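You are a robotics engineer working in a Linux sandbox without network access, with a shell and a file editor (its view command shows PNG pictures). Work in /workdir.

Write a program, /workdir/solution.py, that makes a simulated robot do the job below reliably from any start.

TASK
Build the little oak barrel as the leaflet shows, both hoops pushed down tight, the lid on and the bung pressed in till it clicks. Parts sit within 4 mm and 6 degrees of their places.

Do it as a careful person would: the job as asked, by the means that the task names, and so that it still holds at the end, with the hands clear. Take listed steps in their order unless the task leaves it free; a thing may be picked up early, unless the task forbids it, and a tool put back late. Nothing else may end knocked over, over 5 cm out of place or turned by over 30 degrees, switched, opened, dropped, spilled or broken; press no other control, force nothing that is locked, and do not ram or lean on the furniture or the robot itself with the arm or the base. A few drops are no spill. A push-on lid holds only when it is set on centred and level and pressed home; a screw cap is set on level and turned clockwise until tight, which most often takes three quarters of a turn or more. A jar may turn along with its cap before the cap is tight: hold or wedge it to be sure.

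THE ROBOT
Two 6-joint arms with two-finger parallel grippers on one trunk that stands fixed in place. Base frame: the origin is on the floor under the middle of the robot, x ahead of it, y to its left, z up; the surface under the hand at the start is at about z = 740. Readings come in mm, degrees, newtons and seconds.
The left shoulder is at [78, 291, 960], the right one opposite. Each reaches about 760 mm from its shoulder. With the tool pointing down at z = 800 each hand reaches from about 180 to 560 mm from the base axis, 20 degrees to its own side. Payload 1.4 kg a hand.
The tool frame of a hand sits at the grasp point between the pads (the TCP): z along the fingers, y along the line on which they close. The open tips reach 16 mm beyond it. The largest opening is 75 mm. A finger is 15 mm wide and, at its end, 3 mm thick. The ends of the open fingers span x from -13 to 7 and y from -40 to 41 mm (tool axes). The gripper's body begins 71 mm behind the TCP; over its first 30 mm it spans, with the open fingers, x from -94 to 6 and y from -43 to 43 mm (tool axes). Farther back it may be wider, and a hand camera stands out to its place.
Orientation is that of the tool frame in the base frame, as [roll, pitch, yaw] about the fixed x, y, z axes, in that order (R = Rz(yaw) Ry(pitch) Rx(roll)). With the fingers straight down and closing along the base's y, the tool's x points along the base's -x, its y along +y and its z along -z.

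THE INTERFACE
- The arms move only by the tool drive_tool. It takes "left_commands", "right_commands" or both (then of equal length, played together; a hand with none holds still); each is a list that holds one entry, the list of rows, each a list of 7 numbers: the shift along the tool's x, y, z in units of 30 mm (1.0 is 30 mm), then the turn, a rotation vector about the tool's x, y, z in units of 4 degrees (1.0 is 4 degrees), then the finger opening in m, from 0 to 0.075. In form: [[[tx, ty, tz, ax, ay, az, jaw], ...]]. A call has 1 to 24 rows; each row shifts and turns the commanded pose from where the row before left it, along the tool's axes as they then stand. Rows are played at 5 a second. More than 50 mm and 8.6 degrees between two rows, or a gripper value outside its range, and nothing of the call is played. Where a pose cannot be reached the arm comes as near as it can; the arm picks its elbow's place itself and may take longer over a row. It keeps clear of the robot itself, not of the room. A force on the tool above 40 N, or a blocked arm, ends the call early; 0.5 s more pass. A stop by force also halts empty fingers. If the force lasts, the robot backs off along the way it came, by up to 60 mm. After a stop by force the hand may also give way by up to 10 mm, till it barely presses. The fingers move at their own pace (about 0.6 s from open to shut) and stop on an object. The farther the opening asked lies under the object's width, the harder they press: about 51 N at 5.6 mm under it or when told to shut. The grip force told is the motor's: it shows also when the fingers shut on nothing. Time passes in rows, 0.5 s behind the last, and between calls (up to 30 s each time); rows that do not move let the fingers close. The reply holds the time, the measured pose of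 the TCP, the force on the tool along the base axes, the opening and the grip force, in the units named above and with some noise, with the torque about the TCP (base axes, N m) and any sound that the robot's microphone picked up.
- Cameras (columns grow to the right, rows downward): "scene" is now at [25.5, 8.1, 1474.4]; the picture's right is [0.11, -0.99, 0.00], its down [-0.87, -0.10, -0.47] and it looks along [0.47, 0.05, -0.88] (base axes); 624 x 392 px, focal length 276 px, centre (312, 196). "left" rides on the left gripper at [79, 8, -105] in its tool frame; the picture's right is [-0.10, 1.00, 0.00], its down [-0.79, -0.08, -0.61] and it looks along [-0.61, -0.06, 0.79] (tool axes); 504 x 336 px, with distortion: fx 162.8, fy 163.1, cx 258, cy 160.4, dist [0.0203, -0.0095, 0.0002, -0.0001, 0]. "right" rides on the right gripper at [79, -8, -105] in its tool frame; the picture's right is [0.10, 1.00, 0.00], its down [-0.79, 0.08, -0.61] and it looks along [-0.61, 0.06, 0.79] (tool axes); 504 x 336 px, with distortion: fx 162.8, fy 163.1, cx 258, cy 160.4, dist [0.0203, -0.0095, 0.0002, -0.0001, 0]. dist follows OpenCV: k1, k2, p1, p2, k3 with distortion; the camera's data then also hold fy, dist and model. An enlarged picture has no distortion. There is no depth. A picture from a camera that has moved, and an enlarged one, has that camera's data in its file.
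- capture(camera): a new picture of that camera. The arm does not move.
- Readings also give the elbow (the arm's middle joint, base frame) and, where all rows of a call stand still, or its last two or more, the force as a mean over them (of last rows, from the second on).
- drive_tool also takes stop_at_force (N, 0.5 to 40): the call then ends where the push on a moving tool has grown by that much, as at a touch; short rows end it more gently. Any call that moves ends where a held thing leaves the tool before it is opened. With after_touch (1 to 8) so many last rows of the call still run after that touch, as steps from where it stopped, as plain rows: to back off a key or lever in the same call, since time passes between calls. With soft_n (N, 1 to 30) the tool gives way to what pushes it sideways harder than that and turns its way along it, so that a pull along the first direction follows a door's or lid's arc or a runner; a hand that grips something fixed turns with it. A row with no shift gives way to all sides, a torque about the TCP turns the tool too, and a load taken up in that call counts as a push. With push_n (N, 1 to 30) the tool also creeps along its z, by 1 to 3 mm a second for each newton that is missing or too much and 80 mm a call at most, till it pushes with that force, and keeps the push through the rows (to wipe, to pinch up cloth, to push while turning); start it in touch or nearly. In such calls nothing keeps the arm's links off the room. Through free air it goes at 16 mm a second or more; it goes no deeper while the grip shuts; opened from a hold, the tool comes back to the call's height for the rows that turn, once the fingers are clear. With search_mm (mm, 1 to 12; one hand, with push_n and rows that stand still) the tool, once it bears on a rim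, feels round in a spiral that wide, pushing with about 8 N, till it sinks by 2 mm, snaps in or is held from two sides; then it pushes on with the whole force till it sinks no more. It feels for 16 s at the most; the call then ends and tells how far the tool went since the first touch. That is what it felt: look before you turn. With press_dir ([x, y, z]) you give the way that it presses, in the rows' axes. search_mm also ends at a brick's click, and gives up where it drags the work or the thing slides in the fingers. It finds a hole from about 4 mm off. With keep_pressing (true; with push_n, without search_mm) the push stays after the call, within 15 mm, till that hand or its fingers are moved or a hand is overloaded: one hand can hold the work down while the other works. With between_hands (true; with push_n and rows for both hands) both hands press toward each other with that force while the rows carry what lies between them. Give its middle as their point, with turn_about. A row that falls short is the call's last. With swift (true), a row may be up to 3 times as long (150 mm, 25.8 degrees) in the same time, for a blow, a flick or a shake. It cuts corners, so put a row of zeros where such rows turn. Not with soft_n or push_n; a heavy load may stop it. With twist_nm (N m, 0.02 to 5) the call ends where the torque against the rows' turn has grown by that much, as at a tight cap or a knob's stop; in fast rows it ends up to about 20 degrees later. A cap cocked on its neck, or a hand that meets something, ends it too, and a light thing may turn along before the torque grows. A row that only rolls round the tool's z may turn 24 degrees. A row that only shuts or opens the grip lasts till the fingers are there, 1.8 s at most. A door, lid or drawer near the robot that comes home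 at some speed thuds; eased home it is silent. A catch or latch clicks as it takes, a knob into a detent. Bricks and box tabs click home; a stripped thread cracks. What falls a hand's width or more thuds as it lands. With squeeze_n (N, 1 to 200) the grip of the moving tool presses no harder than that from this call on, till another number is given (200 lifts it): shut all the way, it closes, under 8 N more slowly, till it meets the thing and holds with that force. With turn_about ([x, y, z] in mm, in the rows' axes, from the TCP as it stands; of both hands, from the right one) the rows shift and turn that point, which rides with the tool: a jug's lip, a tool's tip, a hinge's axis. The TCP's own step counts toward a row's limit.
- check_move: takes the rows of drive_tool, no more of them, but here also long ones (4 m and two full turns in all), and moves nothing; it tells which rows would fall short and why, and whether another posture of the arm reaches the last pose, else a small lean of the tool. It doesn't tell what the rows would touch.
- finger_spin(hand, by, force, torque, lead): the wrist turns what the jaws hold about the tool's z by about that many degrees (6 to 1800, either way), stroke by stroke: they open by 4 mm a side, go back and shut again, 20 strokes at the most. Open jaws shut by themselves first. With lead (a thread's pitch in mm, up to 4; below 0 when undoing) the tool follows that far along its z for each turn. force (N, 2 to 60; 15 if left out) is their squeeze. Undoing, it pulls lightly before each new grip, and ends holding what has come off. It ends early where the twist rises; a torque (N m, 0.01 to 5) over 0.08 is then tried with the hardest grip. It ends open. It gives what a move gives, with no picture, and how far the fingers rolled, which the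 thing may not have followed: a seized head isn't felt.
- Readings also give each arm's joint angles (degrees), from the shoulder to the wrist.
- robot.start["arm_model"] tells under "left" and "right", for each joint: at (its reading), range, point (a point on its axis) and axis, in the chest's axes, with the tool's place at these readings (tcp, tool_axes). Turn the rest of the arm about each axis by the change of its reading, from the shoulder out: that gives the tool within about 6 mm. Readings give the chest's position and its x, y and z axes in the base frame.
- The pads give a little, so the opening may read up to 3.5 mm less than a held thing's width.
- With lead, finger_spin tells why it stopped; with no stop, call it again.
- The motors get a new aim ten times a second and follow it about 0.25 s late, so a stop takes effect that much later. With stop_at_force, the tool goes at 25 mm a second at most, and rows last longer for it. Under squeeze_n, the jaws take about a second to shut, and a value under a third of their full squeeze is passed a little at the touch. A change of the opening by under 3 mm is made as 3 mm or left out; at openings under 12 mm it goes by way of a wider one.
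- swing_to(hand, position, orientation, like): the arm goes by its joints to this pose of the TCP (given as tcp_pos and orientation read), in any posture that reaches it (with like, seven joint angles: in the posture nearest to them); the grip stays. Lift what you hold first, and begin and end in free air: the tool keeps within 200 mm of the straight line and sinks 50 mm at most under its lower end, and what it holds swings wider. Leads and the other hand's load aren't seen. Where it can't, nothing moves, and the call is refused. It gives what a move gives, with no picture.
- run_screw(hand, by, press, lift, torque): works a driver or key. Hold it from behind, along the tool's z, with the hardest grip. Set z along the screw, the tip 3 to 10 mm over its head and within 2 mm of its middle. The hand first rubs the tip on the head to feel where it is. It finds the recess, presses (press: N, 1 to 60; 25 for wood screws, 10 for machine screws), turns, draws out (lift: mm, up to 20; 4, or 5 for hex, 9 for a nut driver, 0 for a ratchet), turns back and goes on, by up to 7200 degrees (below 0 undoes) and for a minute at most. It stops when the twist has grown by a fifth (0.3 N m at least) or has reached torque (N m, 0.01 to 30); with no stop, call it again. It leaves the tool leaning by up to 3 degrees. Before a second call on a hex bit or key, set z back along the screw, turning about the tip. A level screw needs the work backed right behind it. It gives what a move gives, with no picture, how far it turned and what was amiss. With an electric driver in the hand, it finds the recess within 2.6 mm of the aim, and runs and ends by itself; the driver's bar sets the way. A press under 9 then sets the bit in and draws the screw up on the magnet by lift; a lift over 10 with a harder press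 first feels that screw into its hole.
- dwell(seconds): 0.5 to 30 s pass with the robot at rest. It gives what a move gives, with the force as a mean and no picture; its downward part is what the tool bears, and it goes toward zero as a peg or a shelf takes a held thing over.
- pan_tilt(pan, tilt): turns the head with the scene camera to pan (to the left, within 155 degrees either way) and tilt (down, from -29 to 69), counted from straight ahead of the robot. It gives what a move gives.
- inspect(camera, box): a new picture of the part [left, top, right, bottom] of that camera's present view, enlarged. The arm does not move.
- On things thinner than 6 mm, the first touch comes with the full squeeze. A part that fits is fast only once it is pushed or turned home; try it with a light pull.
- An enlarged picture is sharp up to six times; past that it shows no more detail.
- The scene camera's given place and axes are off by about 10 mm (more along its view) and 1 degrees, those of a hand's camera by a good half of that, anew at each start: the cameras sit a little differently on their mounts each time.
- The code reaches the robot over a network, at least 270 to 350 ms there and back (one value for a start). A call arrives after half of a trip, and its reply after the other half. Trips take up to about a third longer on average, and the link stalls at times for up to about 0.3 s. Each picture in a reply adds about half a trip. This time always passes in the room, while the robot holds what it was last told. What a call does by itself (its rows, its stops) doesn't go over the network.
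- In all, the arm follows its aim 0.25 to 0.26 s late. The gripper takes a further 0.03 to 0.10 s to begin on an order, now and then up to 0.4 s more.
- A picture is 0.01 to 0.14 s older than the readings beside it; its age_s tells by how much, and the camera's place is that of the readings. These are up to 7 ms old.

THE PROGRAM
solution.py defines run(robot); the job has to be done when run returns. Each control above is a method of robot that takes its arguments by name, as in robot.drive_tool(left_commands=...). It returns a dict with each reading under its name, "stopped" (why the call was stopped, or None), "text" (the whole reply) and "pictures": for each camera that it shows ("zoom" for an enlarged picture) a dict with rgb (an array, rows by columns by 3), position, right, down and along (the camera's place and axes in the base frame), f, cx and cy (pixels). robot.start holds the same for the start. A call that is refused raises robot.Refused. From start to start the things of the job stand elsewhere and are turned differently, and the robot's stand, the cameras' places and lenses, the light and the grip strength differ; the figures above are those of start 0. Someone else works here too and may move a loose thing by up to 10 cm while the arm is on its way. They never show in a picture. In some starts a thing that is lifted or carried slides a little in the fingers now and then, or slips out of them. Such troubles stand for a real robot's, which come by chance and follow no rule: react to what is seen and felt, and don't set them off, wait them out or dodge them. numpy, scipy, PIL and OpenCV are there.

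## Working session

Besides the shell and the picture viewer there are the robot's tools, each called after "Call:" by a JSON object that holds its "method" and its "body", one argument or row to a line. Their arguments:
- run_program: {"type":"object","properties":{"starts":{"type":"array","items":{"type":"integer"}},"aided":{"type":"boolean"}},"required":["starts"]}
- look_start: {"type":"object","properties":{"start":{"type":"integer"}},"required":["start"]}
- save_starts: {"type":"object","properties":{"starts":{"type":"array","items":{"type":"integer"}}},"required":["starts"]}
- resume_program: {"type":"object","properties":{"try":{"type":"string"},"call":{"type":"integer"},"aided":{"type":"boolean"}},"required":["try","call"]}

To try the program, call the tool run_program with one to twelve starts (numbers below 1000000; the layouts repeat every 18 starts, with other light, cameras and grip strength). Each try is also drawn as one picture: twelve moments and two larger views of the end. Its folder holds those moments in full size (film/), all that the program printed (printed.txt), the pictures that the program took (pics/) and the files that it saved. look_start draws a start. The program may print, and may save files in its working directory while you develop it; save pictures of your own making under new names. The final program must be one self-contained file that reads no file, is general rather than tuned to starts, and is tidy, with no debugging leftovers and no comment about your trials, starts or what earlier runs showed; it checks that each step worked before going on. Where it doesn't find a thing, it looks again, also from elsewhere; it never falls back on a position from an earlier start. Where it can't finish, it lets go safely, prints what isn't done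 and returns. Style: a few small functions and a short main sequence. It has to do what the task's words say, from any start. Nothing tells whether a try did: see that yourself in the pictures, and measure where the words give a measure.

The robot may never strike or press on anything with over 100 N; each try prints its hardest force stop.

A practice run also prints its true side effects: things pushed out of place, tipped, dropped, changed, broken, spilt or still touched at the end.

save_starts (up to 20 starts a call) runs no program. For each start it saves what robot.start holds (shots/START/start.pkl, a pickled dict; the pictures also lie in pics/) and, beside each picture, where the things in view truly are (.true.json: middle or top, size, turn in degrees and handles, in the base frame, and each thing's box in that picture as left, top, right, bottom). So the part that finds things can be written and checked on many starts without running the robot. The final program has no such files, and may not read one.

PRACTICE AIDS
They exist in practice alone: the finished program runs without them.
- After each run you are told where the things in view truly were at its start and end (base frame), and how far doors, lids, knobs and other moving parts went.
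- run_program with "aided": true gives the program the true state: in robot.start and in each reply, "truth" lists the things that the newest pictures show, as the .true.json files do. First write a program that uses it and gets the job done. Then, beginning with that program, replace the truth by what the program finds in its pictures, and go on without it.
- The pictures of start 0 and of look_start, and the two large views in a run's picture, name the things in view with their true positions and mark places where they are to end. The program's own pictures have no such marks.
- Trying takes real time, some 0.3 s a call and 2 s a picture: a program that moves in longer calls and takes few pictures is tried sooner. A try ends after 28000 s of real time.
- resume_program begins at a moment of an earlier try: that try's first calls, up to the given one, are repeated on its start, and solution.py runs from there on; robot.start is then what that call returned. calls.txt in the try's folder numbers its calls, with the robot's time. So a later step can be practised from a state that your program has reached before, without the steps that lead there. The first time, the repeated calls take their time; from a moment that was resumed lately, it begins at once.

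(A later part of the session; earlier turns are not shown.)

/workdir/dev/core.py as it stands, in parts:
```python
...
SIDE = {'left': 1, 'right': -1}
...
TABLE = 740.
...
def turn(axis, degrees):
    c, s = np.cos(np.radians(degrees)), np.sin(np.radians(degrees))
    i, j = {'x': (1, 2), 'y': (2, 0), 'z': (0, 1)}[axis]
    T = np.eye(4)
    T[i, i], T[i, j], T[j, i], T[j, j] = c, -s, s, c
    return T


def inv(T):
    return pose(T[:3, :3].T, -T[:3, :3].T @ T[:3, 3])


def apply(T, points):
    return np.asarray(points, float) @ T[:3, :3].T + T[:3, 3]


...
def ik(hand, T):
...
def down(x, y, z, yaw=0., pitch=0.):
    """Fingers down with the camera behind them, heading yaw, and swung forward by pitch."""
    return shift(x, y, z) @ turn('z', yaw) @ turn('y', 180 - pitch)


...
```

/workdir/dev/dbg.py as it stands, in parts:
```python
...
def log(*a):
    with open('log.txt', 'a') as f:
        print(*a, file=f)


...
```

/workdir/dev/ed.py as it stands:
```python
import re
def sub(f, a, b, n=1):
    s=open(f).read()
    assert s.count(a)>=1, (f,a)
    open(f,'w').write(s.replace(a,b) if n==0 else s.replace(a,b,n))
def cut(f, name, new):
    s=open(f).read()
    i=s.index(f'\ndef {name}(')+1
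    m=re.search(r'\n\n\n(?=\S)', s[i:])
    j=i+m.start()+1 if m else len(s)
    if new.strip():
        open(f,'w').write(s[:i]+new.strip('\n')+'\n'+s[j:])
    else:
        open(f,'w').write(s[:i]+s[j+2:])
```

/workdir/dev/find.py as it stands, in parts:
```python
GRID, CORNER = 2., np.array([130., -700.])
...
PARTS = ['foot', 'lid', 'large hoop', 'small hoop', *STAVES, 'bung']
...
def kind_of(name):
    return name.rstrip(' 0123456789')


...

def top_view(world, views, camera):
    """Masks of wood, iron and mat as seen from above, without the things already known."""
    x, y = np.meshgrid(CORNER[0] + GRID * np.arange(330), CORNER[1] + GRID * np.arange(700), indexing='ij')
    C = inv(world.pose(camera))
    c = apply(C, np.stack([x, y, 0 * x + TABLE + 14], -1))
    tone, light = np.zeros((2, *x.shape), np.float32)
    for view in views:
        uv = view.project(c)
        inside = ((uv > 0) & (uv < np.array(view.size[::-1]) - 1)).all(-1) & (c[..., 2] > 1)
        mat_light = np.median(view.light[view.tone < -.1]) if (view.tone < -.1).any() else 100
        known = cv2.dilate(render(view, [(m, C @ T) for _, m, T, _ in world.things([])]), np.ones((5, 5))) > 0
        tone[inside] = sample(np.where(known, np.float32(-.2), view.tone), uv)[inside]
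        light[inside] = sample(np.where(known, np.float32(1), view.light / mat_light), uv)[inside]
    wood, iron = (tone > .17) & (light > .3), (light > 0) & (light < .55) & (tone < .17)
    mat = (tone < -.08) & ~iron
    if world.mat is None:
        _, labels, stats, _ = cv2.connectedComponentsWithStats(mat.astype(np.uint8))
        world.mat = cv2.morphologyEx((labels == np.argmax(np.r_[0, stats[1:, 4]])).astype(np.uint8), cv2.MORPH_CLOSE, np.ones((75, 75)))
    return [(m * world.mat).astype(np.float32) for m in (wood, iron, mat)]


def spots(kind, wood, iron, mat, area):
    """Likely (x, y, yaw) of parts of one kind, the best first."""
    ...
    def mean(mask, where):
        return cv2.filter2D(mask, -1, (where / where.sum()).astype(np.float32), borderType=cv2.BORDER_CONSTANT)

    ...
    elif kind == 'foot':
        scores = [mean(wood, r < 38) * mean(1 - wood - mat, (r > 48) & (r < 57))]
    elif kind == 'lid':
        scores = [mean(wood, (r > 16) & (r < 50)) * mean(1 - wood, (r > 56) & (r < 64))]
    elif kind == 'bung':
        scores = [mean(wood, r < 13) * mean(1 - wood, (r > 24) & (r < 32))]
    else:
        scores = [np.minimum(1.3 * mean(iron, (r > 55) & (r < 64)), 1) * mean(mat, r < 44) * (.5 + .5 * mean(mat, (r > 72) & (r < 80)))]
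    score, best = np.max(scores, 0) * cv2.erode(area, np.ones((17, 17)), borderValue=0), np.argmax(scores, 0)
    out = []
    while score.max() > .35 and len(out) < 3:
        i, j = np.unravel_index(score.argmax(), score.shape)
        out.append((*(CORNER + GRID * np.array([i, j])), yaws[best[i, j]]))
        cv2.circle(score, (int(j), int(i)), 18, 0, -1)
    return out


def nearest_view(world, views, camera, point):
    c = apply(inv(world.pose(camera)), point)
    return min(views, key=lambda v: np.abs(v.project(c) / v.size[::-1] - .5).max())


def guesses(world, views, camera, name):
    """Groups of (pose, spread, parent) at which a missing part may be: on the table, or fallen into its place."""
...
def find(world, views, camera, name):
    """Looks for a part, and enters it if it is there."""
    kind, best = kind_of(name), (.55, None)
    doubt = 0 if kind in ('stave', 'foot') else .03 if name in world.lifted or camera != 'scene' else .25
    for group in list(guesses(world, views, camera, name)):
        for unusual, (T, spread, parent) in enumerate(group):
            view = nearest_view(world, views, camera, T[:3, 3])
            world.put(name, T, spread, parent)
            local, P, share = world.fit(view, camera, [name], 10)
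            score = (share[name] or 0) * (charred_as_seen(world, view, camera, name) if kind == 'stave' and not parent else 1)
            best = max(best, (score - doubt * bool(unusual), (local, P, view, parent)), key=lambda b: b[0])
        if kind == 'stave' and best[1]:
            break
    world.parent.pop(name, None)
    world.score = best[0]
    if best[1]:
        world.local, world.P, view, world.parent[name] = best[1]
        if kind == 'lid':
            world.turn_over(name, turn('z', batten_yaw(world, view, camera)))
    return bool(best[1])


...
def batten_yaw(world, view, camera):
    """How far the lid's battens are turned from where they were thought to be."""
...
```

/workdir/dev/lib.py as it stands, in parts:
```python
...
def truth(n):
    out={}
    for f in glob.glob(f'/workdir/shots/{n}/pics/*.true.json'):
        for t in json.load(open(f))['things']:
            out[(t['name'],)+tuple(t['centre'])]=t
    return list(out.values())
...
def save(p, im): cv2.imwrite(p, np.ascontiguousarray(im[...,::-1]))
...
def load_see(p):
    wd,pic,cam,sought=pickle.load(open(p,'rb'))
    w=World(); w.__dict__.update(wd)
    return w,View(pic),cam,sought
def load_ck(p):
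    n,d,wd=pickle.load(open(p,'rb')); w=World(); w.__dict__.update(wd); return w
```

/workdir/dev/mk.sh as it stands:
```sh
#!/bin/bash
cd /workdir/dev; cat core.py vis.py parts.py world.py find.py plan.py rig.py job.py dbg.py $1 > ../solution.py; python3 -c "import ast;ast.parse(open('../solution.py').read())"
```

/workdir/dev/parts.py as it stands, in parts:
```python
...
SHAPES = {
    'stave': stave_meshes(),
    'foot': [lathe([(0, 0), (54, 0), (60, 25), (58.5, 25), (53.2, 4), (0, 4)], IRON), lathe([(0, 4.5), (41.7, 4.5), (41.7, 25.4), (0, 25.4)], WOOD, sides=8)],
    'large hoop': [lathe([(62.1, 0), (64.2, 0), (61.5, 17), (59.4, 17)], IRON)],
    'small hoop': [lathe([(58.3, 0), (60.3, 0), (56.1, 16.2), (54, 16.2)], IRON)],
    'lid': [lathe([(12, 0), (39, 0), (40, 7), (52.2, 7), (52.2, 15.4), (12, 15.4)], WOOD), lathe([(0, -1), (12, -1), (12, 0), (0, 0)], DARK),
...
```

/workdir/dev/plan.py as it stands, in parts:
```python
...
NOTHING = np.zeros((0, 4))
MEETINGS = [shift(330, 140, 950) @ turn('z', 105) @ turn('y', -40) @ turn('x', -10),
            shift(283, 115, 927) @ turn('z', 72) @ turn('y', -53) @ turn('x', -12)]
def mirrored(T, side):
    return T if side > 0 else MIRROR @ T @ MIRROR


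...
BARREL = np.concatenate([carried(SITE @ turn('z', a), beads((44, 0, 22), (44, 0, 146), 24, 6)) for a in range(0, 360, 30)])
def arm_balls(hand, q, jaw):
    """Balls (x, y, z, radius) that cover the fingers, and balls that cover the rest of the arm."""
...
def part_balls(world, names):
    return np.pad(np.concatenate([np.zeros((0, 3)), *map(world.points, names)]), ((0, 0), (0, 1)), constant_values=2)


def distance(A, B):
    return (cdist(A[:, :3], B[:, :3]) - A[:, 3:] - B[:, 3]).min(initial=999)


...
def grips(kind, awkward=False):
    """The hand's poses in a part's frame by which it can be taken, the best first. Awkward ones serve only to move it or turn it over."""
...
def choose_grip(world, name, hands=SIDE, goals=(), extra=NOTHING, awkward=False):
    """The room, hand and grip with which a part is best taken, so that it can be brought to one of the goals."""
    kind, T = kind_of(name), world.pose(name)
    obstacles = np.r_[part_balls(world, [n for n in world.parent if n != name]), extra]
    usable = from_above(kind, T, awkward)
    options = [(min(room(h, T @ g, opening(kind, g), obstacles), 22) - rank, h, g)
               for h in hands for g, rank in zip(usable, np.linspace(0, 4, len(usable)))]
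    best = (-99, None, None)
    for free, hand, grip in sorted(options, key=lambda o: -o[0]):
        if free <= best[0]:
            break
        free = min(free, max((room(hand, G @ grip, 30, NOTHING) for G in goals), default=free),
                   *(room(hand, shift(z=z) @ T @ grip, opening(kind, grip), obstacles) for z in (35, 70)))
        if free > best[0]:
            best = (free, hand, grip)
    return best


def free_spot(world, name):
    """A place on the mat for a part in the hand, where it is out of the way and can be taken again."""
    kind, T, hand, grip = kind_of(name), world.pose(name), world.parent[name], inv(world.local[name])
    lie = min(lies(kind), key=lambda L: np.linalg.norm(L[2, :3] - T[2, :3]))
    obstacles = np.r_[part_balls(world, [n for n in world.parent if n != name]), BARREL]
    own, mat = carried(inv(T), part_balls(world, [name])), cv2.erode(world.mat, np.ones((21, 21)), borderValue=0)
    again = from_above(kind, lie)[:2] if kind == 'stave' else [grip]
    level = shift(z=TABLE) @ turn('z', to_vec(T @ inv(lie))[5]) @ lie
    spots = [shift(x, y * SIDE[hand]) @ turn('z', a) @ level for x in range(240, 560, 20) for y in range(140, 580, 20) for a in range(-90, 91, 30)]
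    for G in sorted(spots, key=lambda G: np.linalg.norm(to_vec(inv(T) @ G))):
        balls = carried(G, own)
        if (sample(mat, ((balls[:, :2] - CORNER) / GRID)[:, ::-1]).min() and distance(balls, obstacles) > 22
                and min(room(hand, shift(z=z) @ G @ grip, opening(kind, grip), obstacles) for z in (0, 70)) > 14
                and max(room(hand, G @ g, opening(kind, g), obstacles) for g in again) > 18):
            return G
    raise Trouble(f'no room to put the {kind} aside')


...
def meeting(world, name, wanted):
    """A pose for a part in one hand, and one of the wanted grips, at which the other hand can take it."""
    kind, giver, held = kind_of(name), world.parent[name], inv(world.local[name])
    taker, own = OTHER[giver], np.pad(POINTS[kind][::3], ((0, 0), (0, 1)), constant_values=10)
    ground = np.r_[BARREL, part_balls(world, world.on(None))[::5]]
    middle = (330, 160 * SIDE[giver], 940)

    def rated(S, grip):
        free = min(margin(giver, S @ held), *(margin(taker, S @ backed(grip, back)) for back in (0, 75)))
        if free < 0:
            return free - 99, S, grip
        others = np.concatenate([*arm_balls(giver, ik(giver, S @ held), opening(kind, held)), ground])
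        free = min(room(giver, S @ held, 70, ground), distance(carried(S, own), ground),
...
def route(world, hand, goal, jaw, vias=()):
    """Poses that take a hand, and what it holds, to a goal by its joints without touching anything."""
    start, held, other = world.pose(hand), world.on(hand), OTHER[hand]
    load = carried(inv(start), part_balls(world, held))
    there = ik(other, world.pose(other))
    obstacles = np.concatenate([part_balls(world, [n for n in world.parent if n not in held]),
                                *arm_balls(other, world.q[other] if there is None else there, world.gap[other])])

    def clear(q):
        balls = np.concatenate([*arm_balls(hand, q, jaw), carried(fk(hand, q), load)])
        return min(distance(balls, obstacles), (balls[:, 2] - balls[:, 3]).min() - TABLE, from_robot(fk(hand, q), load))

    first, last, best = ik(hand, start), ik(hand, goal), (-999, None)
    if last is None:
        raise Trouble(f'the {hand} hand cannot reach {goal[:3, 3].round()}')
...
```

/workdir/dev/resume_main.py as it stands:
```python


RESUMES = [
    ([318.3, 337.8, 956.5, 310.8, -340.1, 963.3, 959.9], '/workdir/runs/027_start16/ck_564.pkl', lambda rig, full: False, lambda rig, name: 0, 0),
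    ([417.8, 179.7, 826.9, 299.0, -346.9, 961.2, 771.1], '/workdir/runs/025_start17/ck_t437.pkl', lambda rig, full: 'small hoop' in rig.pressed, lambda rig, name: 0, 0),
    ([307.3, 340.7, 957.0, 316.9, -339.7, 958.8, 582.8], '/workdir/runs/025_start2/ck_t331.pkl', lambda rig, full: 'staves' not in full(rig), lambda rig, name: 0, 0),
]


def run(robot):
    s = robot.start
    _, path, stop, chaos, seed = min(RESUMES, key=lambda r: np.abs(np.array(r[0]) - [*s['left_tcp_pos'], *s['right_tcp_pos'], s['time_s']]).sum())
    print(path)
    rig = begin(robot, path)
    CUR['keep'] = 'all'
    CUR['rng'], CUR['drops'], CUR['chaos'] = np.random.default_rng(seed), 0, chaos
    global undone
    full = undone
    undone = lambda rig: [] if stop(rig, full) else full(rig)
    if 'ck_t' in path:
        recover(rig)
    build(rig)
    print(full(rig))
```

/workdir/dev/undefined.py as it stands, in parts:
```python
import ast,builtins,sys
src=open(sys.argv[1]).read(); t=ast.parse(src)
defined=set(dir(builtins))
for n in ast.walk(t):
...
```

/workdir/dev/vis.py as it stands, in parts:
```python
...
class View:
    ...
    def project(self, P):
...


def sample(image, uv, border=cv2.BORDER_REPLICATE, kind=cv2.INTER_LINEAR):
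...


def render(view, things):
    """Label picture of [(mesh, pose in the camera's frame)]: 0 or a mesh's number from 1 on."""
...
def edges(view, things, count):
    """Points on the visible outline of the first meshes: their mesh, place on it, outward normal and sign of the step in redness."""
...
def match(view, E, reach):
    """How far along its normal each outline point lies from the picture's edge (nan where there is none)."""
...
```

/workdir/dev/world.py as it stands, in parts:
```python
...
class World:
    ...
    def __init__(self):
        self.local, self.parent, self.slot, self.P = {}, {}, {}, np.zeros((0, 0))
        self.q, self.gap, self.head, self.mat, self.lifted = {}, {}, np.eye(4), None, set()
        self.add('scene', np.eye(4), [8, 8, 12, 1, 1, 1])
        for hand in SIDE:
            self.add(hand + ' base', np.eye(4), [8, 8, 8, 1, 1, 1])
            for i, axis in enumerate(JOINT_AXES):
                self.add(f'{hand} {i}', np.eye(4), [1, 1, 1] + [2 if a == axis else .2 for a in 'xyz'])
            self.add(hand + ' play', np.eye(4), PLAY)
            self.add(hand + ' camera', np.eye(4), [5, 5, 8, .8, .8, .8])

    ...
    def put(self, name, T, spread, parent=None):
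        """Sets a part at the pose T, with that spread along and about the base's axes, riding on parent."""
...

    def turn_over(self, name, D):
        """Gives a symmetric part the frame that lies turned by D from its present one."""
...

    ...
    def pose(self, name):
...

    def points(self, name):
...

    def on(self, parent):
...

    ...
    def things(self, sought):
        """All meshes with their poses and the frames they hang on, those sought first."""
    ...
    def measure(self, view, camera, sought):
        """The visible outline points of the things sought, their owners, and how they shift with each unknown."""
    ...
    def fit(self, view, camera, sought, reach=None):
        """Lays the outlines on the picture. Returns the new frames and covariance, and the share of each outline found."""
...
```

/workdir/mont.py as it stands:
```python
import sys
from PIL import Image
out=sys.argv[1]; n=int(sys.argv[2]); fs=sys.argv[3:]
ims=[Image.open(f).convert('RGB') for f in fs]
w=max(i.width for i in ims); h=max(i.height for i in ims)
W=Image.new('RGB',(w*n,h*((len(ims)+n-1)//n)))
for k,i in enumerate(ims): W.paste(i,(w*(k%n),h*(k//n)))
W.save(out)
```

```bash
cd /workdir/runs; head -24 028_start16/log.txt | cut -c1-170; echo; head -22 029_start17/log.txt | cut -c1-170; echo; head -60 030_start2/log.txt | cut -c1-170
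```

```text
== bung [564] t=959.9
> place_bung bung
> take bung 19.8 right [-10.  -5.  15.]
  [566] right camera: bung 0
< find right camera bung 0.55 NOT FOUND
TROUBLE [567] the bung is not where it was
> survey
< follow_barrel 0.72 [326.7  -0.5 739.7  -0.    0.7  22.5]
  [576] scene: 
  [576] scene: 
  [576] scene: foot 44
< find scene bung 0.55 NOT FOUND
  [579] left camera: foot 42, lid 74, large 78, small 82, s1 96, s5 11, s4 71, left 93
< find left camera bung 0.71 None [ 155.2 -350.6  740. ] x [ 1. -0. -0.] z [0. 0. 1.]
== bung [580] t=989.2
> place_bung bung
> take bung -7.1 right [ 0.  1. 33.]
TROUBLE [580] the bung is out of reach
> survey
< follow_barrel 0.71 [326.5  -0.6 739.8   0.    0.7  22.5]
  [589] scene: bung 0
  [589] scene: 
  [589] scene: foot 43
< find scene bung 0.55 NOT FOUND

> survey
< follow_barrel 0.82 [327.6  -0.1 739.4   0.1  -0.2  22.1]
  [446] scene: 
  [446] scene: 
  [446] scene: foot 48, lid 98, bung 90
< find scene small hoop 0.97 None [330.    0.3 756.2] x [ 1. -0. -0.] z [-0. -0. -1.]
== small hoop [447] t=790.7
> place_hoop small hoop
> take small hoop -6.7 left [58. 16. -5.]
TROUBLE [447] the small hoop is out of reach
> survey
< follow_barrel 0.82 [327.6  -0.  739.3   0.1  -0.2  22.2]
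  [456] scene: 
  [456] scene: 
  [456] scene: foot 42, lid 98, bung 88, small 100
== small hoop [457] t=806.7
> place_hoop small hoop
> take small hoop -6.8 left [58. 16. -5.]
TROUBLE [457] the small hoop is out of reach
> survey
< follow_barrel 0.82 [327.7  -0.  739.3   0.1  -0.2  22.2]
  [466] scene: 

> survey
< follow_barrel 0.89 [328.4  -0.6 738.7  -0.   -0.2  21.7]
  [340] scene: lid 99, s7 100, bung 92
  [340] scene: small 88
  [340] scene: large 81, foot 56, s4 96, s0 95, s1 96, s2 94, s3 98, s5 98, s6 92
== staves [341] t=598.3
> take stave 4 9.8 left [ -7.   3. -75.]
  [343] left camera: large 93, s3 82, foot 34, s4 57, left 80
  [345] left camera: foot 51, s4 73/3, left 56
   !! [346] stopped in row 6 (left hand): the force on the tool passed its limit at 40 N (the readings are from after the stop)
    [346] left [326.4 113.9 765. ] short [-1.7 -1.  11.3] F [-2.5, 2.1, 3.0] gap 66.1
   !! [347] stopped in row 2 (left hand): touch
    [347] left [325.9 113.2 765.3] short [-1.7 -1.8 11.7] F [-1.8, 1.9, 2.6] gap 66.2
TROUBLE [347] something is in the way of the left hand
> survey
< follow_barrel 0.91 [328.3  -0.1 739.1  -0.   -0.2  21.8]
  [356] scene: lid 96, s7 100, bung 95
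  [356] scene: small 90
  [356] scene: large 80, foot 58, s4 100, s0 98, s1 95, s2 90, s3 100, s5 98, s6 94
== staves [357] t=624.8
> take stave 4 7.7 left [-6.  3. 67.]
  [359] left camera: large 82, s0 94, s3 64, foot 65, s4 90
  [361] left camera: large 76, s0 78, foot 47, s4 100, left 100
    [362] left [432.8  21.2 763.5] short [-0.7  0.3  3.2] F [2.3, 0.1, 8.3] gap 66.1
    [363] left [434.9  22.9 761.2] short  F [3.6, -1.5, 4.9] gap 41.6
  [365] left camera: large 77, s0 98, foot 71, s4 87
    slid [ 0.8  4.1  1.2  0.6 -0.1 -3.5]
> put_down stave 4 [340. 140. 751.]
  [367] left camera: large 82, s0 100, s3 82, foot 34, s4 90
    [369] left [402.1 166.9 760.4] short [-0.4  0.9  1.3] F [0.6, -0.1, 2.8] gap 41.6
    [370] left [405.9 160.6 762.7] short  F [1.3, -2.4, 6.0] gap 66.4
  [372] left camera: large 93, s3 65, foot 39, s4 100
> take stave 4 18.7 left [-6.  0. -1.]
  [375] left camera: large 100, s3 100, s6 65, foot 52, s4 72, left 100
  [377] left camera: large 89, s3 92, s6 67, foot 57, s4 66, left 99
    [378] left [340.7 141.4 757.8] short [0.3 0.8 0. ] F [-0.1, -0.7, 0.6] gap 66.6
    [379] left [340.8 141.6 757.7] short  F [0.3, 0.6, 2.9] gap 47.2
  [381] left camera: large 89, s3 100, s6 75, foot 53, s4 90
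    slid [ 2.6 -0.   1.2 -3.8 -2.5 -0.3]
> hand_over stave 4
  [384] left camera: lid 97, s5 95, s6 74, s7 100, bung 100, foot 29, s4 51
   !! [386] right hand out of reach, approached as far as the arm can: row 1 (row 1: the arm would meet the robot's body; short by 12.0 mm and 3.0 degrees)
  [387] right camera: large 79, small 59, s3 80, s6 91, foot 69, s4 97
  [389] right camera: large 88/3, s0 100, s1 78, s3 96, s5 57, s6 93, foot 73, s4 94, right 79
    [391] right [ 222.5   66.9 1003.8] short  F [-0.1, -1.2, 0.4] gap 14.1
    [392] left [273.2  95.2 973.5] short  F [-0.8, 1.0, -0.9] gap 70.1
  [394] left camera: lid 90, s0 33, s5 83, s6 91, s7 87, bung 87, foot 41, s4 71
  [395] right camera: large 97, s1 91, s3 96, s5 29, s6 99, foot 79, s4 84, left 71
> insert stave 4 135
  [398] right camera: small 97, s0 42, s1 88, s2 91, s3 83, s5 83, s6 92, foot 45, s4 82
  [400] right camera: small 89, s0 48, s1 95, s2 94, s3 52, s5 95, s6 93, foot 70, s4 84
  [402] right camera: small 80, s0 59, s1 96, s2 100, s3 44, s5 95, foot 67, s4 86
    [403] right [276.7  16.8 898.7] short [-1.  -0.2  0.8] F [-0.1, -0.2, -0.6] gap 14.1
    [404] right [278.6  16.8 891.4] short [0.  0.1 1.1] F [1.0, 0.6, 6.1] gap 14.1
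    [405] right [279.1  16.5 889.9] short  F [-0.6, -0.2, 1.1] gap 28.1
  [407] right camera: large 64, s1 96, s2 100, s3 42, s5 100, foot 47, s4 77, right 100
< insert stave 4 135 [ 1.  -0.6 -2.  -0.4  0.8  0.1]
== staves [408] t=731.1
> take stave 7 21.2 right [9. 0. 1.]
  [410] right camera: s7 99, bung 73, right 100
```

```bash
cd /workdir/runs; python3 ../mont.py /tmp/a.png 2 028_start16/o566.jpg 028_start16/o576.jpg 029_start17/o456.jpg 028_start16/o579.jpg; ls 028_start16/pics | head; ls 029_start17/*.pkl | head -20
```

```text
623_zoom.json
623_zoom.png
624_zoom.json
624_zoom.png
631_zoom.json
631_zoom.png
632_zoom.json
632_zoom.png
633_zoom.json
633_zoom.png
029_start17/ck_447.pkl
029_start17/ck_457.pkl
029_start17/ck_467.pkl
029_start17/ck_477.pkl
029_start17/ck_487.pkl
029_start17/ck_497.pkl
029_start17/ck_t447.pkl
029_start17/ck_t457.pkl
029_start17/ck_t467.pkl
029_start17/ck_t477.pkl
029_start17/ck_t487.pkl
029_start17/ck_t497.pkl
029_start17/pic443.pkl
029_start17/pic444.pkl
029_start17/pic445.pkl
029_start17/pic446.pkl
029_start17/pic453.pkl
029_start17/pic454.pkl
029_start17/pic455.pkl
029_start17/pic456.pkl
```

View /tmp/a.png

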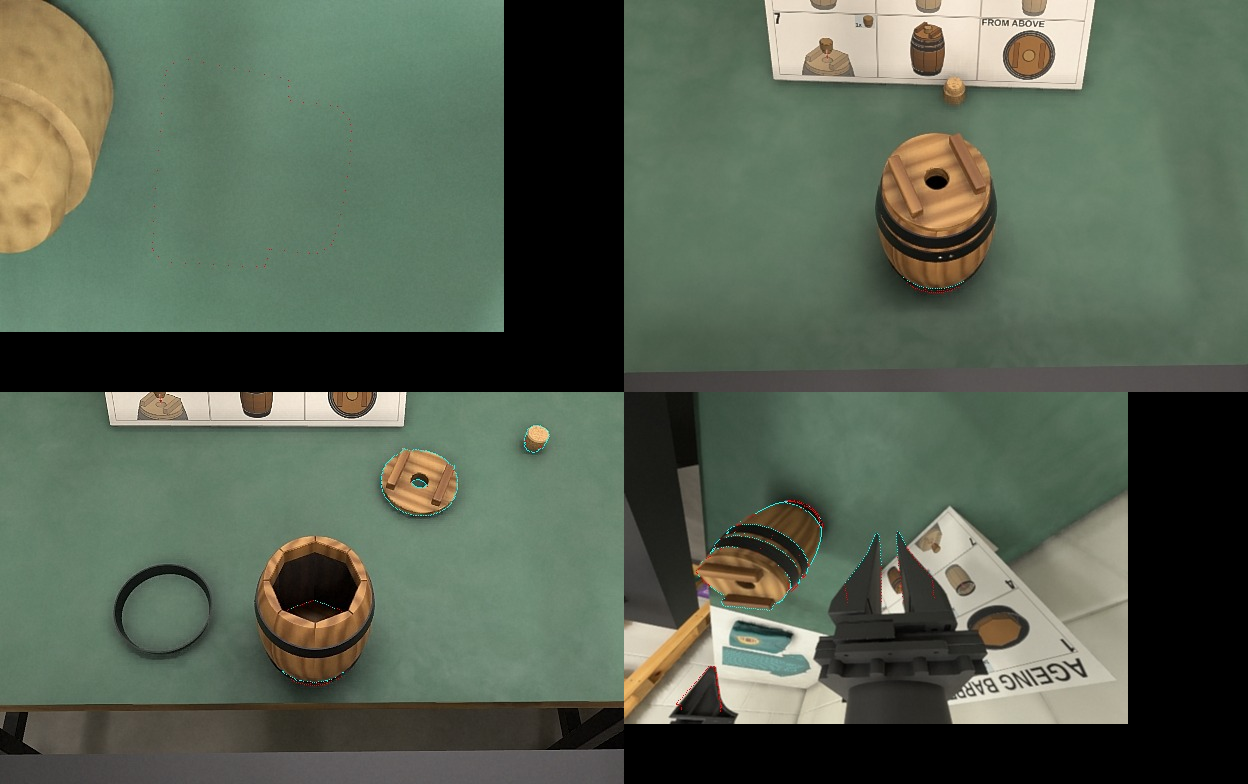

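```bash
cd /workdir/dev; python3 - <<'PY'
from ed import *
cut('find.py','find','''
def plausible(world, view, camera, name):
    """How well a part's place on the table bears out its outline: it lies on the mat, much of it shows, and a stave's char is where it is seen."""
    T, kind = inv(world.pose(camera)) @ world.pose(name), kind_of(name)
    label = render(view, [(mesh, T) for mesh in SHAPES[kind]])
    if not (label.any() and on_mat(world.mat, world.pose(name)[None, :3, 3])):
        return 0
    shown = len(world.measure(view, camera, [name])[0]) / max(len(edges(view, [(mesh, T) for mesh in SHAPES[kind]], len(SHAPES[kind]))), 1)
    bright = view.red > .35 * np.percentile(view.red[label > 0], 95)
    return min(.4 + shown, 1) * (((label == 1) == bright)[label > 0].mean() ** .5 if kind == 'stave' else 1)


def find(world, views, camera, name):
    """Looks for a part, and enters it if it is there."""
    kind, best = kind_of(name), (.55, None)
    doubt = 0 if kind in ('stave', 'foot') else .03 if name in world.lifted or camera != 'scene' else .25
    for group in list(guesses(world, views, camera, name)):
        for unusual, (T, spread, parent) in enumerate(group):
            view = nearest_view(world, views, camera, T[:3, 3])
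            world.put(name, T, spread, parent)
            local, P, share = world.fit(view, camera, [name], 10)
            world.local[name] = local[name]
            score = (share[name] or 0) * (1 if parent else plausible(world, view, camera, name))
            best = max(best, (score - doubt * bool(unusual), (local, P, view, parent)), key=lambda b: b[0])
        if kind == 'stave' and best[1]:
            break
    world.parent.pop(name, None)
    world.score = best[0]
    if best[1]:
        world.local, world.P, view, world.parent[name] = best[1]
        if kind == 'lid':
            world.turn_over(name, turn('z', batten_yaw(world, view, camera)))
    return bool(best[1])
''')
cut('find.py','charred_as_seen','')
sub('find.py','''def top_view(''','''def on_mat(mat, points):
    return sample(mat, ((points[:, :2] - CORNER) / GRID)[:, ::-1], cv2.BORDER_CONSTANT).min() > 0


def top_view(''')
sub('find.py',"cv2.erode(area, np.ones((17, 17)), borderValue=0)","cv2.erode(area, np.ones((9, 9)), borderValue=0)")
sub('plan.py',"if (sample(mat, ((balls[:, :2] - CORNER) / GRID)[:, ::-1]).min() and distance","if (on_mat(mat, balls) and distance")
PY
cat > f3.py <<'PY'
import sys
exec(open('lib.py').read())
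class Trouble(Exception): pass
run,first,name=sys.argv[1],int(sys.argv[2]),sys.argv[3]
L=[load_see(f'/workdir/runs/{run}/pic{first+i:03d}.pkl') for i in range(3)]
w=L[2][0]; views=[l[1] for l in L]
w.head=L[2][0].head
w.parent.pop(name,None)
print(spots(kind_of(name),*top_view(w,views,'scene'),w.mat))
print(find(w,views,'scene',name),w.score, w.pose(name) if name in w.parent else '')
save('/tmp/mat.png',np.dstack([w.mat*80+170*m for m in top_view(w,views,'scene')]).astype(np.uint8))
PY
python3 f3.py 029_start17 444 'small hoop'; ls ../runs/028_start16/pic57*; python3 f3.py 028_start16 574 bung
```

```text
[(np.float64(362.0), np.float64(182.0), 0), (np.float64(318.0), np.float64(2.0), 0)]
True 0.7552112676056337 [[  1.     0.    -0.   365.96]
 [  0.    -1.    -0.   183.39]
 [ -0.     0.    -1.   756.13]
 [  0.     0.     0.     1.  ]]
../runs/028_start16/pic573.pkl
../runs/028_start16/pic574.pkl
../runs/028_start16/pic575.pkl
../runs/028_start16/pic576.pkl
../runs/028_start16/pic579.pkl
[(np.float64(328.0), np.float64(-674.0), 0), (np.float64(292.0), np.float64(-686.0), 0), (np.float64(532.0), np.float64(-26.0), 0)]
True 0.596865671641791 [[  0.05   0.01   1.   533.18]
 [ -0.     1.    -0.01 -25.48]
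 [ -1.     0.     0.05 754.  ]
 [  0.     0.     0.     1.  ]]
```

View /tmp/mat.png

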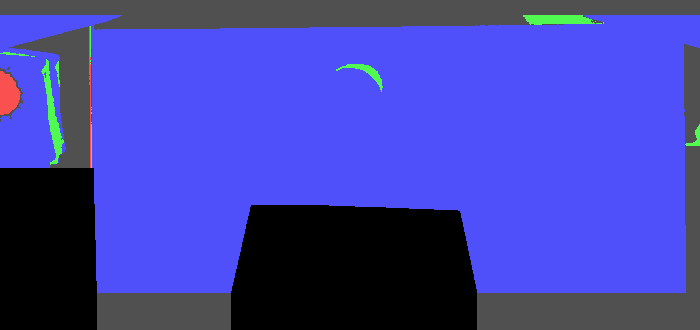

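```bash
cd /workdir/dev; python3 - <<'PY'
from ed import *
cut('find.py','top_view','''
def top_view(world, views, camera):
    """Masks of wood, iron and mat as seen from above. What is hidden by known things counts as mat."""
    x, y = np.meshgrid(CORNER[0] + GRID * np.arange(330), CORNER[1] + GRID * np.arange(700), indexing='ij')
    C = inv(world.pose(camera))
    c = apply(C, np.stack([x, y, 0 * x + TABLE + 14], -1))
    tone, light, known = layers = np.zeros((3, *x.shape), np.float32)
    for view in views:
        uv = view.project(c)
        inside = ((uv > 0) & (uv < np.array(view.size[::-1]) - 1)).all(-1) & (c[..., 2] > 1)
        mat_light = np.median(view.light[view.tone < -.1]) if (view.tone < -.1).any() else 100
        label = cv2.dilate(render(view, [(m, C @ T) for _, m, T, _ in world.things([])]), np.ones((5, 5)))
        for layer, image in zip(layers, (view.tone, view.light / mat_light, label)):
            layer[inside] = sample(image, uv)[inside]
    wood, iron = (tone > .17) & (light > .3) & (known == 0), (light > 0) & (light < .55) & (tone < .17) & (known == 0)
    mat = (tone < -.08) & ~iron & (known == 0)
    if world.mat is None:
        _, labels, stats, _ = cv2.connectedComponentsWithStats(np.pad(mat, 40).astype(np.uint8))
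        largest = (labels == np.argmax(np.r_[0, stats[1:, 4]])).astype(np.uint8)
        world.mat = cv2.morphologyEx(largest, cv2.MORPH_CLOSE, np.ones((75, 75)))[40:-40, 40:-40].copy()
    return [(m * world.mat).astype(np.float32) for m in (wood, iron, mat | (known > 0))]
''')
PY
cat > f4.py <<'PY'
import sys,re,os
exec(open('lib.py').read())
from multiprocessing import Pool
class Trouble(Exception): pass
def one(run):
    fs=sorted(glob.glob(f'{run}/pic*.pkl'))[1:4]
    L=[load_see(f) for f in fs]
    w=L[2][0]; views=[l[1] for l in L]
    out=[]
    old={}
    for l in open(run+'/log.txt'):
        m=re.match(r'< find scene (.*?) (\d\.\d\d) None \[(.*?)\]',l)
        if m and m[1] not in old: old[m[1]]=(float(m[2]),np.array(m[3].split(),float))
    for name in PARTS:
        ok=find(w,views,'scene',name)
        d=min(np.linalg.norm(v[1]-w.pose(name)[:3,3]) for k,v in old.items() if kind_of(k)==kind_of(name)) if ok else -1
        out.append(f'{w.score:.2f}'+(f'!{d:.0f}' if not 0<=d<4 else ''))
    return run[-9:]+' '+' '.join(out), cv2.resize(w.mat*200,None,fx=.5,fy=.5)[::-1,::-1]
runs=sorted({r.split('start')[1]:r for p in sys.argv[1:] for r in glob.glob(f'/workdir/runs/{p}_start*')}.values())
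with Pool(os.cpu_count()) as p: R=p.map(one,runs)
for r in R: print(r[0])
ims=[np.pad(r[1],2,constant_values=255) for r in R]
while len(ims)%4: ims.append(0*ims[0])
cv2.imwrite('/tmp/mat.png',np.vstack([np.hstack(ims[i:i+4]) for i in range(0,len(ims),4)]))
PY
nproc; time OMP_NUM_THREADS=1 python3 f4.py 024 025
```

```text
2
4_start10 0.84 0.91 0.91 0.90 0.98 0.98 0.99 0.95 0.97 0.84 0.98 0.90 0.92
4_start12 0.74 0.87 0.89 0.89 0.98 0.98 0.99 0.78 0.89 0.98 0.98 0.73 0.85
4_start13 0.76 0.97 0.89 0.88 0.99 0.98 0.98 0.96 0.98 0.98 0.99 0.98 0.88
24_start5 0.76 0.90 0.89 0.87 0.99 0.99 0.99 0.99 0.98 0.98 0.98 0.97 0.89
24_start8 0.82 0.87 0.82 0.85 0.99 0.98 0.98 0.99 0.98 0.98 0.97 0.98 0.86
24_start9 0.84 0.90 0.90 0.89 0.99 0.97 0.98 0.83 0.98 0.99 0.85 0.70 0.86
25_start0 0.81 0.96 0.92 0.91 0.98 0.98 0.99 0.99 0.99 0.99 0.98 0.93 0.95
25_start1 0.86 0.95 0.87 0.88 0.98 0.98 0.97 0.99 0.98 0.73 0.97 0.80 0.88
5_start11 0.83 0.90 0.89 0.87 0.98 0.90 0.99 0.99 0.99 0.81 0.99 0.79 0.87
5_start14 0.80 0.86 0.82 0.77 0.99 0.99 0.98 0.81 0.99 0.80 0.98 0.80 0.82
5_start15 0.77 0.87 0.89 0.88 0.99 0.98 0.98 0.98 0.97 0.98 0.73 0.69 0.97
5_start16 0.85 0.89 0.89 0.86 0.99 0.95 0.99 0.84 0.98 0.97 0.89 0.98 0.90
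5_start17 0.77 0.84 0.92 0.86 0.96 0.99 0.98 0.98 0.98 0.98 0.99 0.98 0.91
25_start2 0.79 0.83 0.87 0.88 0.98 0.97 0.98 0.98 0.99 0.99 0.98 0.97 0.92
25_start3 0.83 0.86 0.87 0.85 0.98 0.99 0.83 0.98 0.98 0.98 0.83 0.89 0.90
25_start4 0.84 0.88 0.92 0.90 0.99 0.99 0.98 0.99 0.97 0.99 0.98 0.96 0.85
25_start6 0.85 0.89 0.88 0.92 0.82 0.98 0.98 0.80 0.98 0.97 0.98 0.97 0.90
25_start7 0.74 0.90 0.91 0.87 0.98 0.98 0.98 0.99 0.99 0.98 0.96 0.77 0.92
real	1m20.813s
user	2m28.082s
sys	0m2.829s
```

View /tmp/mat.png

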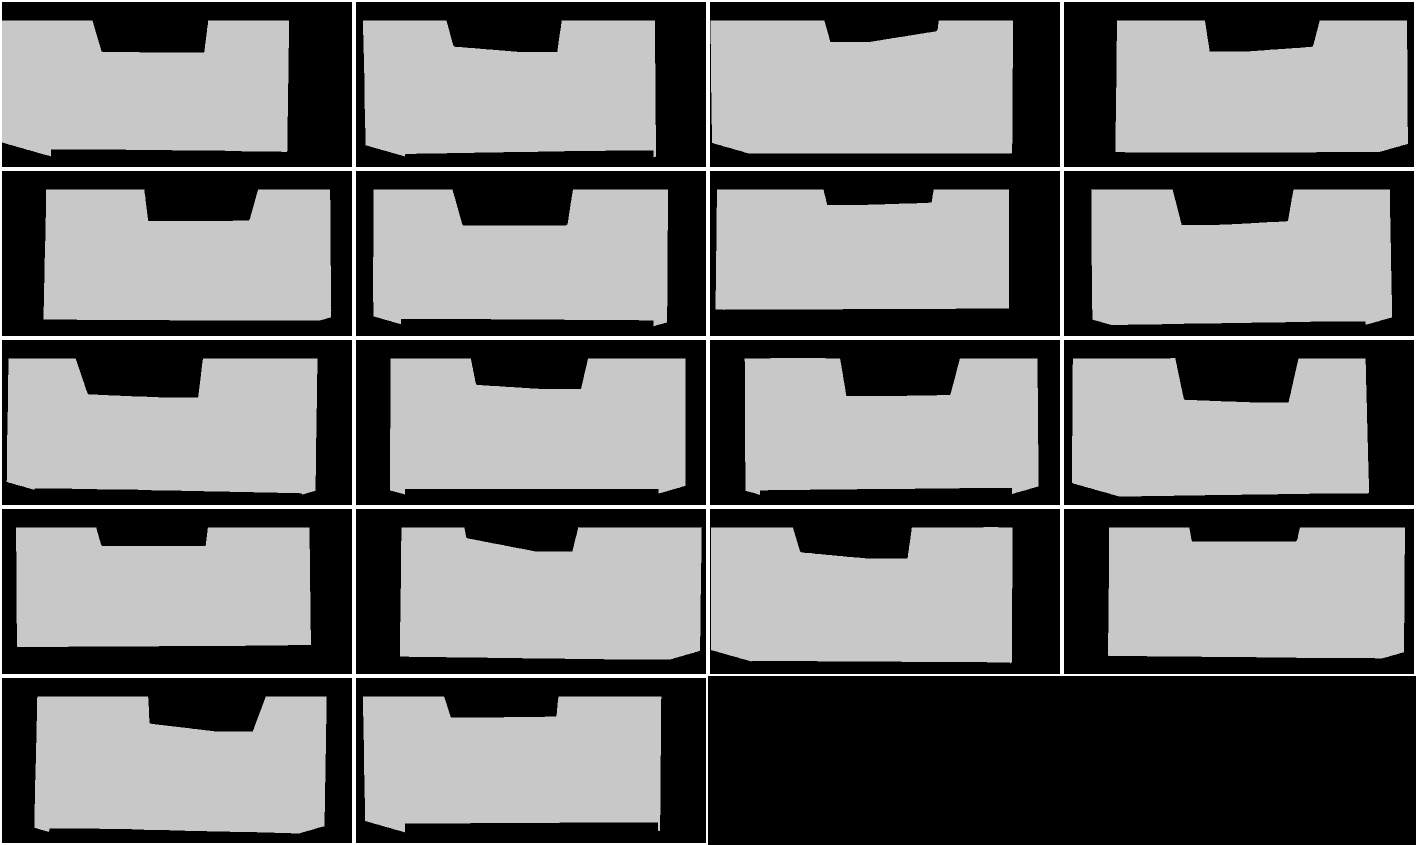

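```bash
cd /workdir/dev; cat > l1.py <<'PY'
exec(open('lib.py').read())
import os
for n in range(18):
    for t in truth(n):
        if 'leaflet' in t['name']:
            runs=glob.glob(f'/workdir/runs/02[45]_start{n}/ck_0*.pkl')
            w=load_ck(sorted(runs)[0])
            j=int((t['centre'][1]-CORNER[1])/GRID)
            col=w.mat[:,j]; i=np.nonzero(col[60:]==0)[0][0]+60
            print(n,{k:v for k,v in t.items() if k not in('name','box')}, 'edge',CORNER[0]+GRID*i)
PY
python3 l1.py | cut -c1-220
```

```text
1 {'centre': [681.0, 3.0, 873.0], 'size': [420.0, 193.0, 265.0], 'yaw': -88.0, 'tilt': 0, 'foot_top_z': [740.0, 1005.0]} edge 578.0
3 {'centre': [696.0, 106.0, 873.0], 'size': [420.0, 193.0, 265.0], 'yaw': -94.0, 'tilt': 0, 'foot_top_z': [740.0, 1005.0]} edge 596.0
5 {'centre': [711.0, -74.0, 873.0], 'size': [420.0, 193.0, 265.0], 'yaw': -86.0, 'tilt': 0, 'foot_top_z': [740.0, 1005.0]} edge 594.0
6 {'centre': [703.0, -105.0, 873.0], 'size': [420.0, 193.0, 265.0], 'yaw': -95.0, 'tilt': 0, 'foot_top_z': [740.0, 1005.0]} edge 582.0
9 {'centre': [666.0, 57.0, 873.0], 'size': [420.0, 193.0, 265.0], 'yaw': -89.0, 'tilt': 0, 'foot_top_z': [740.0, 1005.0]} edge 572.0
10 {'centre': [688.0, 94.0, 873.0], 'size': [420.0, 193.0, 265.0], 'yaw': -89.0, 'tilt': 0, 'foot_top_z': [740.0, 1005.0]} edge 588.0
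11 {'centre': [645.0, 112.0, 873.0], 'size': [420.0, 193.0, 265.0], 'yaw': -90.0, 'tilt': 0, 'foot_top_z': [740.0, 1005.0]} edge 562.0
12 {'centre': [699.0, 84.0, 873.0], 'size': [420.0, 193.0, 265.0], 'yaw': -95.0, 'tilt': 0, 'foot_top_z': [740.0, 1005.0]} edge 594.0
14 {'centre': [694.0, 8.0, 873.0], 'size': [420.0, 193.0, 265.0], 'yaw': -94.0, 'tilt': 0, 'foot_top_z': [740.0, 1005.0]} edge 598.0
15 {'centre': [666.0, -55.0, 873.0], 'size': [420.0, 193.0, 265.0], 'yaw': -90.0, 'tilt': 0, 'foot_top_z': [740.0, 1005.0]} edge 566.0
16 {'centre': [664.0, 4.0, 873.0], 'size': [420.0, 193.0, 265.0], 'yaw': -93.0, 'tilt': 0, 'foot_top_z': [740.0, 1005.0]} edge 542.0
```

```bash
cd /workdir/dev; python3 - <<'PY'
from ed import *
sub('world.py',"self.q, self.gap, self.head, self.mat, self.lifted = {}, {}, np.eye(4), None, set()",
 "self.q, self.gap, self.head, self.lifted = {}, {}, np.eye(4), set()\n        self.mat, self.leaflet = None, np.zeros((0, 4))")
sub('find.py','''    if world.mat is None:
        _, labels, stats, _ = cv2.connectedComponentsWithStats(np.pad(mat, 40).astype(np.uint8))
        largest = (labels == np.argmax(np.r_[0, stats[1:, 4]])).astype(np.uint8)
        world.mat = cv2.morphologyEx(largest, cv2.MORPH_CLOSE, np.ones((75, 75)))[40:-40, 40:-40].copy()
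''','''    if world.mat is None:
        world.mat, world.leaflet = work_area(mat)
''')
sub('find.py','''def top_view(''','''def work_area(seen):
    """The whole mat, and balls (x, y, z, radius) over the leaflet, which hides a piece of its far side and leans back."""
    _, labels, stats, _ = cv2.connectedComponentsWithStats(np.pad(seen, 40).astype(np.uint8))
    largest = (labels == np.argmax(np.r_[0, stats[1:, 4]])).astype(np.uint8)
    mat = cv2.morphologyEx(largest, cv2.MORPH_CLOSE, np.ones((75, 75)))[40:-40, 40:-40].copy()
    edge = np.array([CORNER + GRID * np.array([np.flatnonzero(mat[:, j]).max(initial=0), j]) for j in range(170, 531, 20)])
    balls = [(x + 40 + h / 2, y, TABLE + h, 30) for x, y in edge if 450 < x < edge[:, 0].max() - 30 for h in range(10, 270, 50)]
    return mat, np.reshape(balls, (-1, 4))


def top_view(''')
sub('plan.py','''def distance(A, B):''','''def all_but(world, names):
    """Balls over the leaflet and all parts but those named."""
    return np.r_[part_balls(world, [n for n in world.parent if n not in names]), world.leaflet]


def distance(A, B):''')
sub('plan.py',"obstacles = np.r_[part_balls(world, [n for n in world.parent if n != name]), extra]","obstacles = np.r_[all_but(world, [name]), extra]")
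sub('plan.py',"obstacles = np.r_[part_balls(world, [n for n in world.parent if n != name]), BARREL]","obstacles = np.r_[all_but(world, [name]), BARREL]")
sub('plan.py',"ground = np.r_[BARREL, part_balls(world, world.on(None))[::5]]","ground = np.r_[BARREL, world.leaflet, part_balls(world, world.on(None))[::5]]")
sub('plan.py','''    obstacles = np.concatenate([part_balls(world, [n for n in world.parent if n not in held]),
                                *arm_balls(other, world.q[other] if there is None else there, world.gap[other])])''',
'''    obstacles = np.concatenate([all_but(world, held), *arm_balls(other, world.q[other] if there is None else there, world.gap[other])])''')
PY
cat > l2.py <<'PY'
exec(open('lib.py').read())
class Trouble(Exception): pass
for n in range(18):
    run=sorted(glob.glob(f'/workdir/runs/02[45]_start{n}'))[-1]
    L=[load_see(f) for f in sorted(glob.glob(f'{run}/pic*.pkl'))[1:4]]
    w0=L[2][0]; top_view(w0,[l[1] for l in L],'scene')
    w=load_ck(sorted(glob.glob(run+'/ck_0*.pkl'))[0])
    out=[]
    for name in ['foot','lid','large hoop','small hoop','bung']:
        w.leaflet=NOTHING; a=choose_grip(w,name,extra=BARREL if name!='foot' else NOTHING)
        w.leaflet=w0.leaflet; b=choose_grip(w,name,extra=BARREL if name!='foot' else NOTHING)
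        out.append(f'{a[0]:.0f}'+(f'->{b[0]:.0f}' if abs(a[0]-b[0])>.01 else ''))
    S=mirrored(MEETINGS[0],1); g=grips('stave')[0]
    d=[min(distance(np.concatenate(arm_balls(h,ik(h,mirrored(down(*s),SIDE[h])),70)),w.leaflet) for h in SIDE) for s in ((440, 190, 950, -50),(380, 170, 880, -30, 15))]
    print(n,len(w0.leaflet),out,np.round(d))
PY
python3 l2.py
```

```text
0 60 ['22', '19', '22', '16', '22'] [238. 280.]
1 72 ['22', '22', '22', '22', '22'] [167. 209.]
2 66 ['22', '22', '22', '20', '22'] [209. 250.]
3 66 ['22', '21', '22', '22', '21'] [190. 232.]
4 60 ['22', '22', '22', '22', '20'] [244. 285.]
5 66 ['22', '22', '22', '22', '22'] [192. 234.]
6 66 ['22', '22', '22', '22', '22'] [169. 211.]
7 66 ['22', '21', '22', '22', '-26'] [219. 261.]
8 66 ['22', '22', '22', '20', '20'] [182. 224.]
9 72 ['22', '22', '22', '22', '22'] [165. 207.]
10 72 ['22', '-45', '22', '22', '22'] [182. 224.]
11 72 ['22', '-5', '22', '22', '22'] [158. 201.]
12 66 ['22', '21', '22', '22', '22'] [190. 232.]
13 66 ['22', '22', '22', '20', '22'] [217. 259.]
14 66 ['22', '22', '22', '22', '22'] [186. 227.]
15 72 ['22', '22', '22', '22', '22'] [162. 203.]
16 72 ['22', '22', '22', '22', '22'] [136. 180.]
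17 66 ['22', '22', '22', '20', '20'] [228. 269.]
```

```bash
cd /workdir/dev; ./res.py "027_start16;564" "025_start17;t437;'small hoop' in rig.pressed"
```

```text
undefined set()
unused {'calibrate', 'run'}
built
```

Call:
{"method": "resume_program", "body": {
  "try": "027_start16",
  "call": 564
}}

```text
start 16: the program ran to its end; ended at 1082 s after 68 calls; force stops 0; side effects: none; picture: runs/031_start16/film.png
truly, at the start (base frame, mm): barrel foot middle [456.0, -64.0, 752.0], turned -99.0 degrees; oak stave middle [275.0, 69.0, 751.0], turned -118.0 degrees; oak stave middle [281.0, -121.0, 751.0], turned -174.0 degrees; oak stave middle [252.0, -234.0, 751.0], turned -172.0 degrees; oak stave middle [263.0, -309.0, 751.0], turned 155.0 degrees; oak stave middle [257.0, 191.0, 751.0], turned -159.0 degrees; oak stave middle [266.0, 302.0, 751.0], turned -151.0 degrees; oak stave middle [275.0, 373.0, 751.0], turned 122.0 degrees; oak stave middle [335.0, 510.0, 751.0], turned 160.0 degrees; large hoop middle [460.0, 216.0, 748.0], turned 161.0 degrees; small hoop middle [541.0, 484.0, 748.0], turned 24.0 degrees; barrel lid middle [454.0, -238.0, 755.0], turned 68.0 degrees; cork bung middle [296.0, -391.0, 755.0], turned -96.0 degrees; barrel leaflet middle [664.0, 4.0, 873.0], turned -93.0 degrees
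truly, at the end (base frame, mm): barrel foot middle [329.0, 0.0, 752.0], turned -113.0 degrees; oak stave middle [280.0, -19.0, 824.0], turned -158.0 degrees; oak stave middle [377.0, -20.0, 824.0], turned -23.0 degrees; oak stave middle [349.0, -48.0, 824.0], turned -68.0 degrees; oak stave middle [308.0, -48.0, 824.0], turned -113.0 degrees; oak stave middle [378.0, 20.0, 824.0], turned 22.0 degrees; oak stave middle [309.0, 49.0, 824.0], turned 112.0 degrees; oak stave middle [280.0, 21.0, 824.0], turned 157.0 degrees; large hoop middle [329.0, 1.0, 866.0], turned -172.0 degrees; small hoop middle [329.0, 1.0, 890.0], turned -75.0 degrees; barrel lid middle [330.0, 1.0, 912.0], turned 112.0 degrees; cork bung middle [551.0, -28.0, 755.0], turned -3.0 degrees; barrel leaflet middle [664.0, 4.0, 873.0], turned -93.0 degrees
/workdir/runs/027_start16/ck_564.pkl
Trying again: the bung is not where it was
Trying again: the bung is not where it was
Trying again: the bung is not where it was
Trying again: the bung is not where it was
Trying again: the bung is not where it was
Trying again: the bung is not where it was
['bung']
```

Call:
{"method": "resume_program", "body": {
  "try": "025_start17",
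  "call": 437
}}

```text
start 17: the program ran to its end; ended at 913 s after 74 calls; force stops 0; side effects: none; picture: runs/032_start17/film.png
truly, at the start (base frame, mm): barrel foot middle [506.0, 11.0, 752.0], turned -95.0 degrees; oak stave middle [369.0, -121.0, 751.0], turned -156.0 degrees; oak stave middle [381.0, -202.0, 751.0], turned -152.0 degrees; oak stave middle [391.0, -280.0, 751.0], turned -171.0 degrees; oak stave middle [467.0, -391.0, 751.0], turned 123.0 degrees; oak stave middle [383.0, 136.0, 751.0], turned -161.0 degrees; oak stave middle [361.0, 242.0, 751.0], turned -152.0 degrees; oak stave middle [381.0, 315.0, 751.0], turned 120.0 degrees; oak stave middle [378.0, 409.0, 751.0], turned 175.0 degrees; large hoop middle [560.0, 216.0, 748.0], turned -174.0 degrees; small hoop middle [569.0, 429.0, 748.0], turned -117.0 degrees; barrel lid middle [549.0, -152.0, 755.0], turned 66.0 degrees; cork bung middle [619.0, -322.0, 755.0], turned 6.0 degrees
truly, at the end (base frame, mm): barrel foot middle [320.0, -7.0, 752.0], turned -113.0 degrees; oak stave middle [271.0, -26.0, 824.0], turned -158.0 degrees; oak stave middle [368.0, -27.0, 824.0], turned -23.0 degrees; oak stave middle [339.0, -55.0, 824.0], turned -68.0 degrees; oak stave middle [299.0, -55.0, 824.0], turned -113.0 degrees; oak stave middle [368.0, 13.0, 824.0], turned 22.0 degrees; oak stave middle [340.0, 42.0, 824.0], turned 67.0 degrees; oak stave middle [300.0, 42.0, 824.0], turned 112.0 degrees; oak stave middle [271.0, 14.0, 824.0], turned 157.0 degrees; large hoop middle [319.0, -6.0, 865.0], turned 99.0 degrees; small hoop middle [319.0, -6.0, 889.0], turned -32.0 degrees; barrel lid middle [549.0, -152.0, 755.0], turned 66.0 degrees; cork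 bung middle [619.0, -322.0, 755.0], turned 6.0 degrees
/workdir/runs/025_start17/ck_t437.pkl
['lid', 'bung']
```

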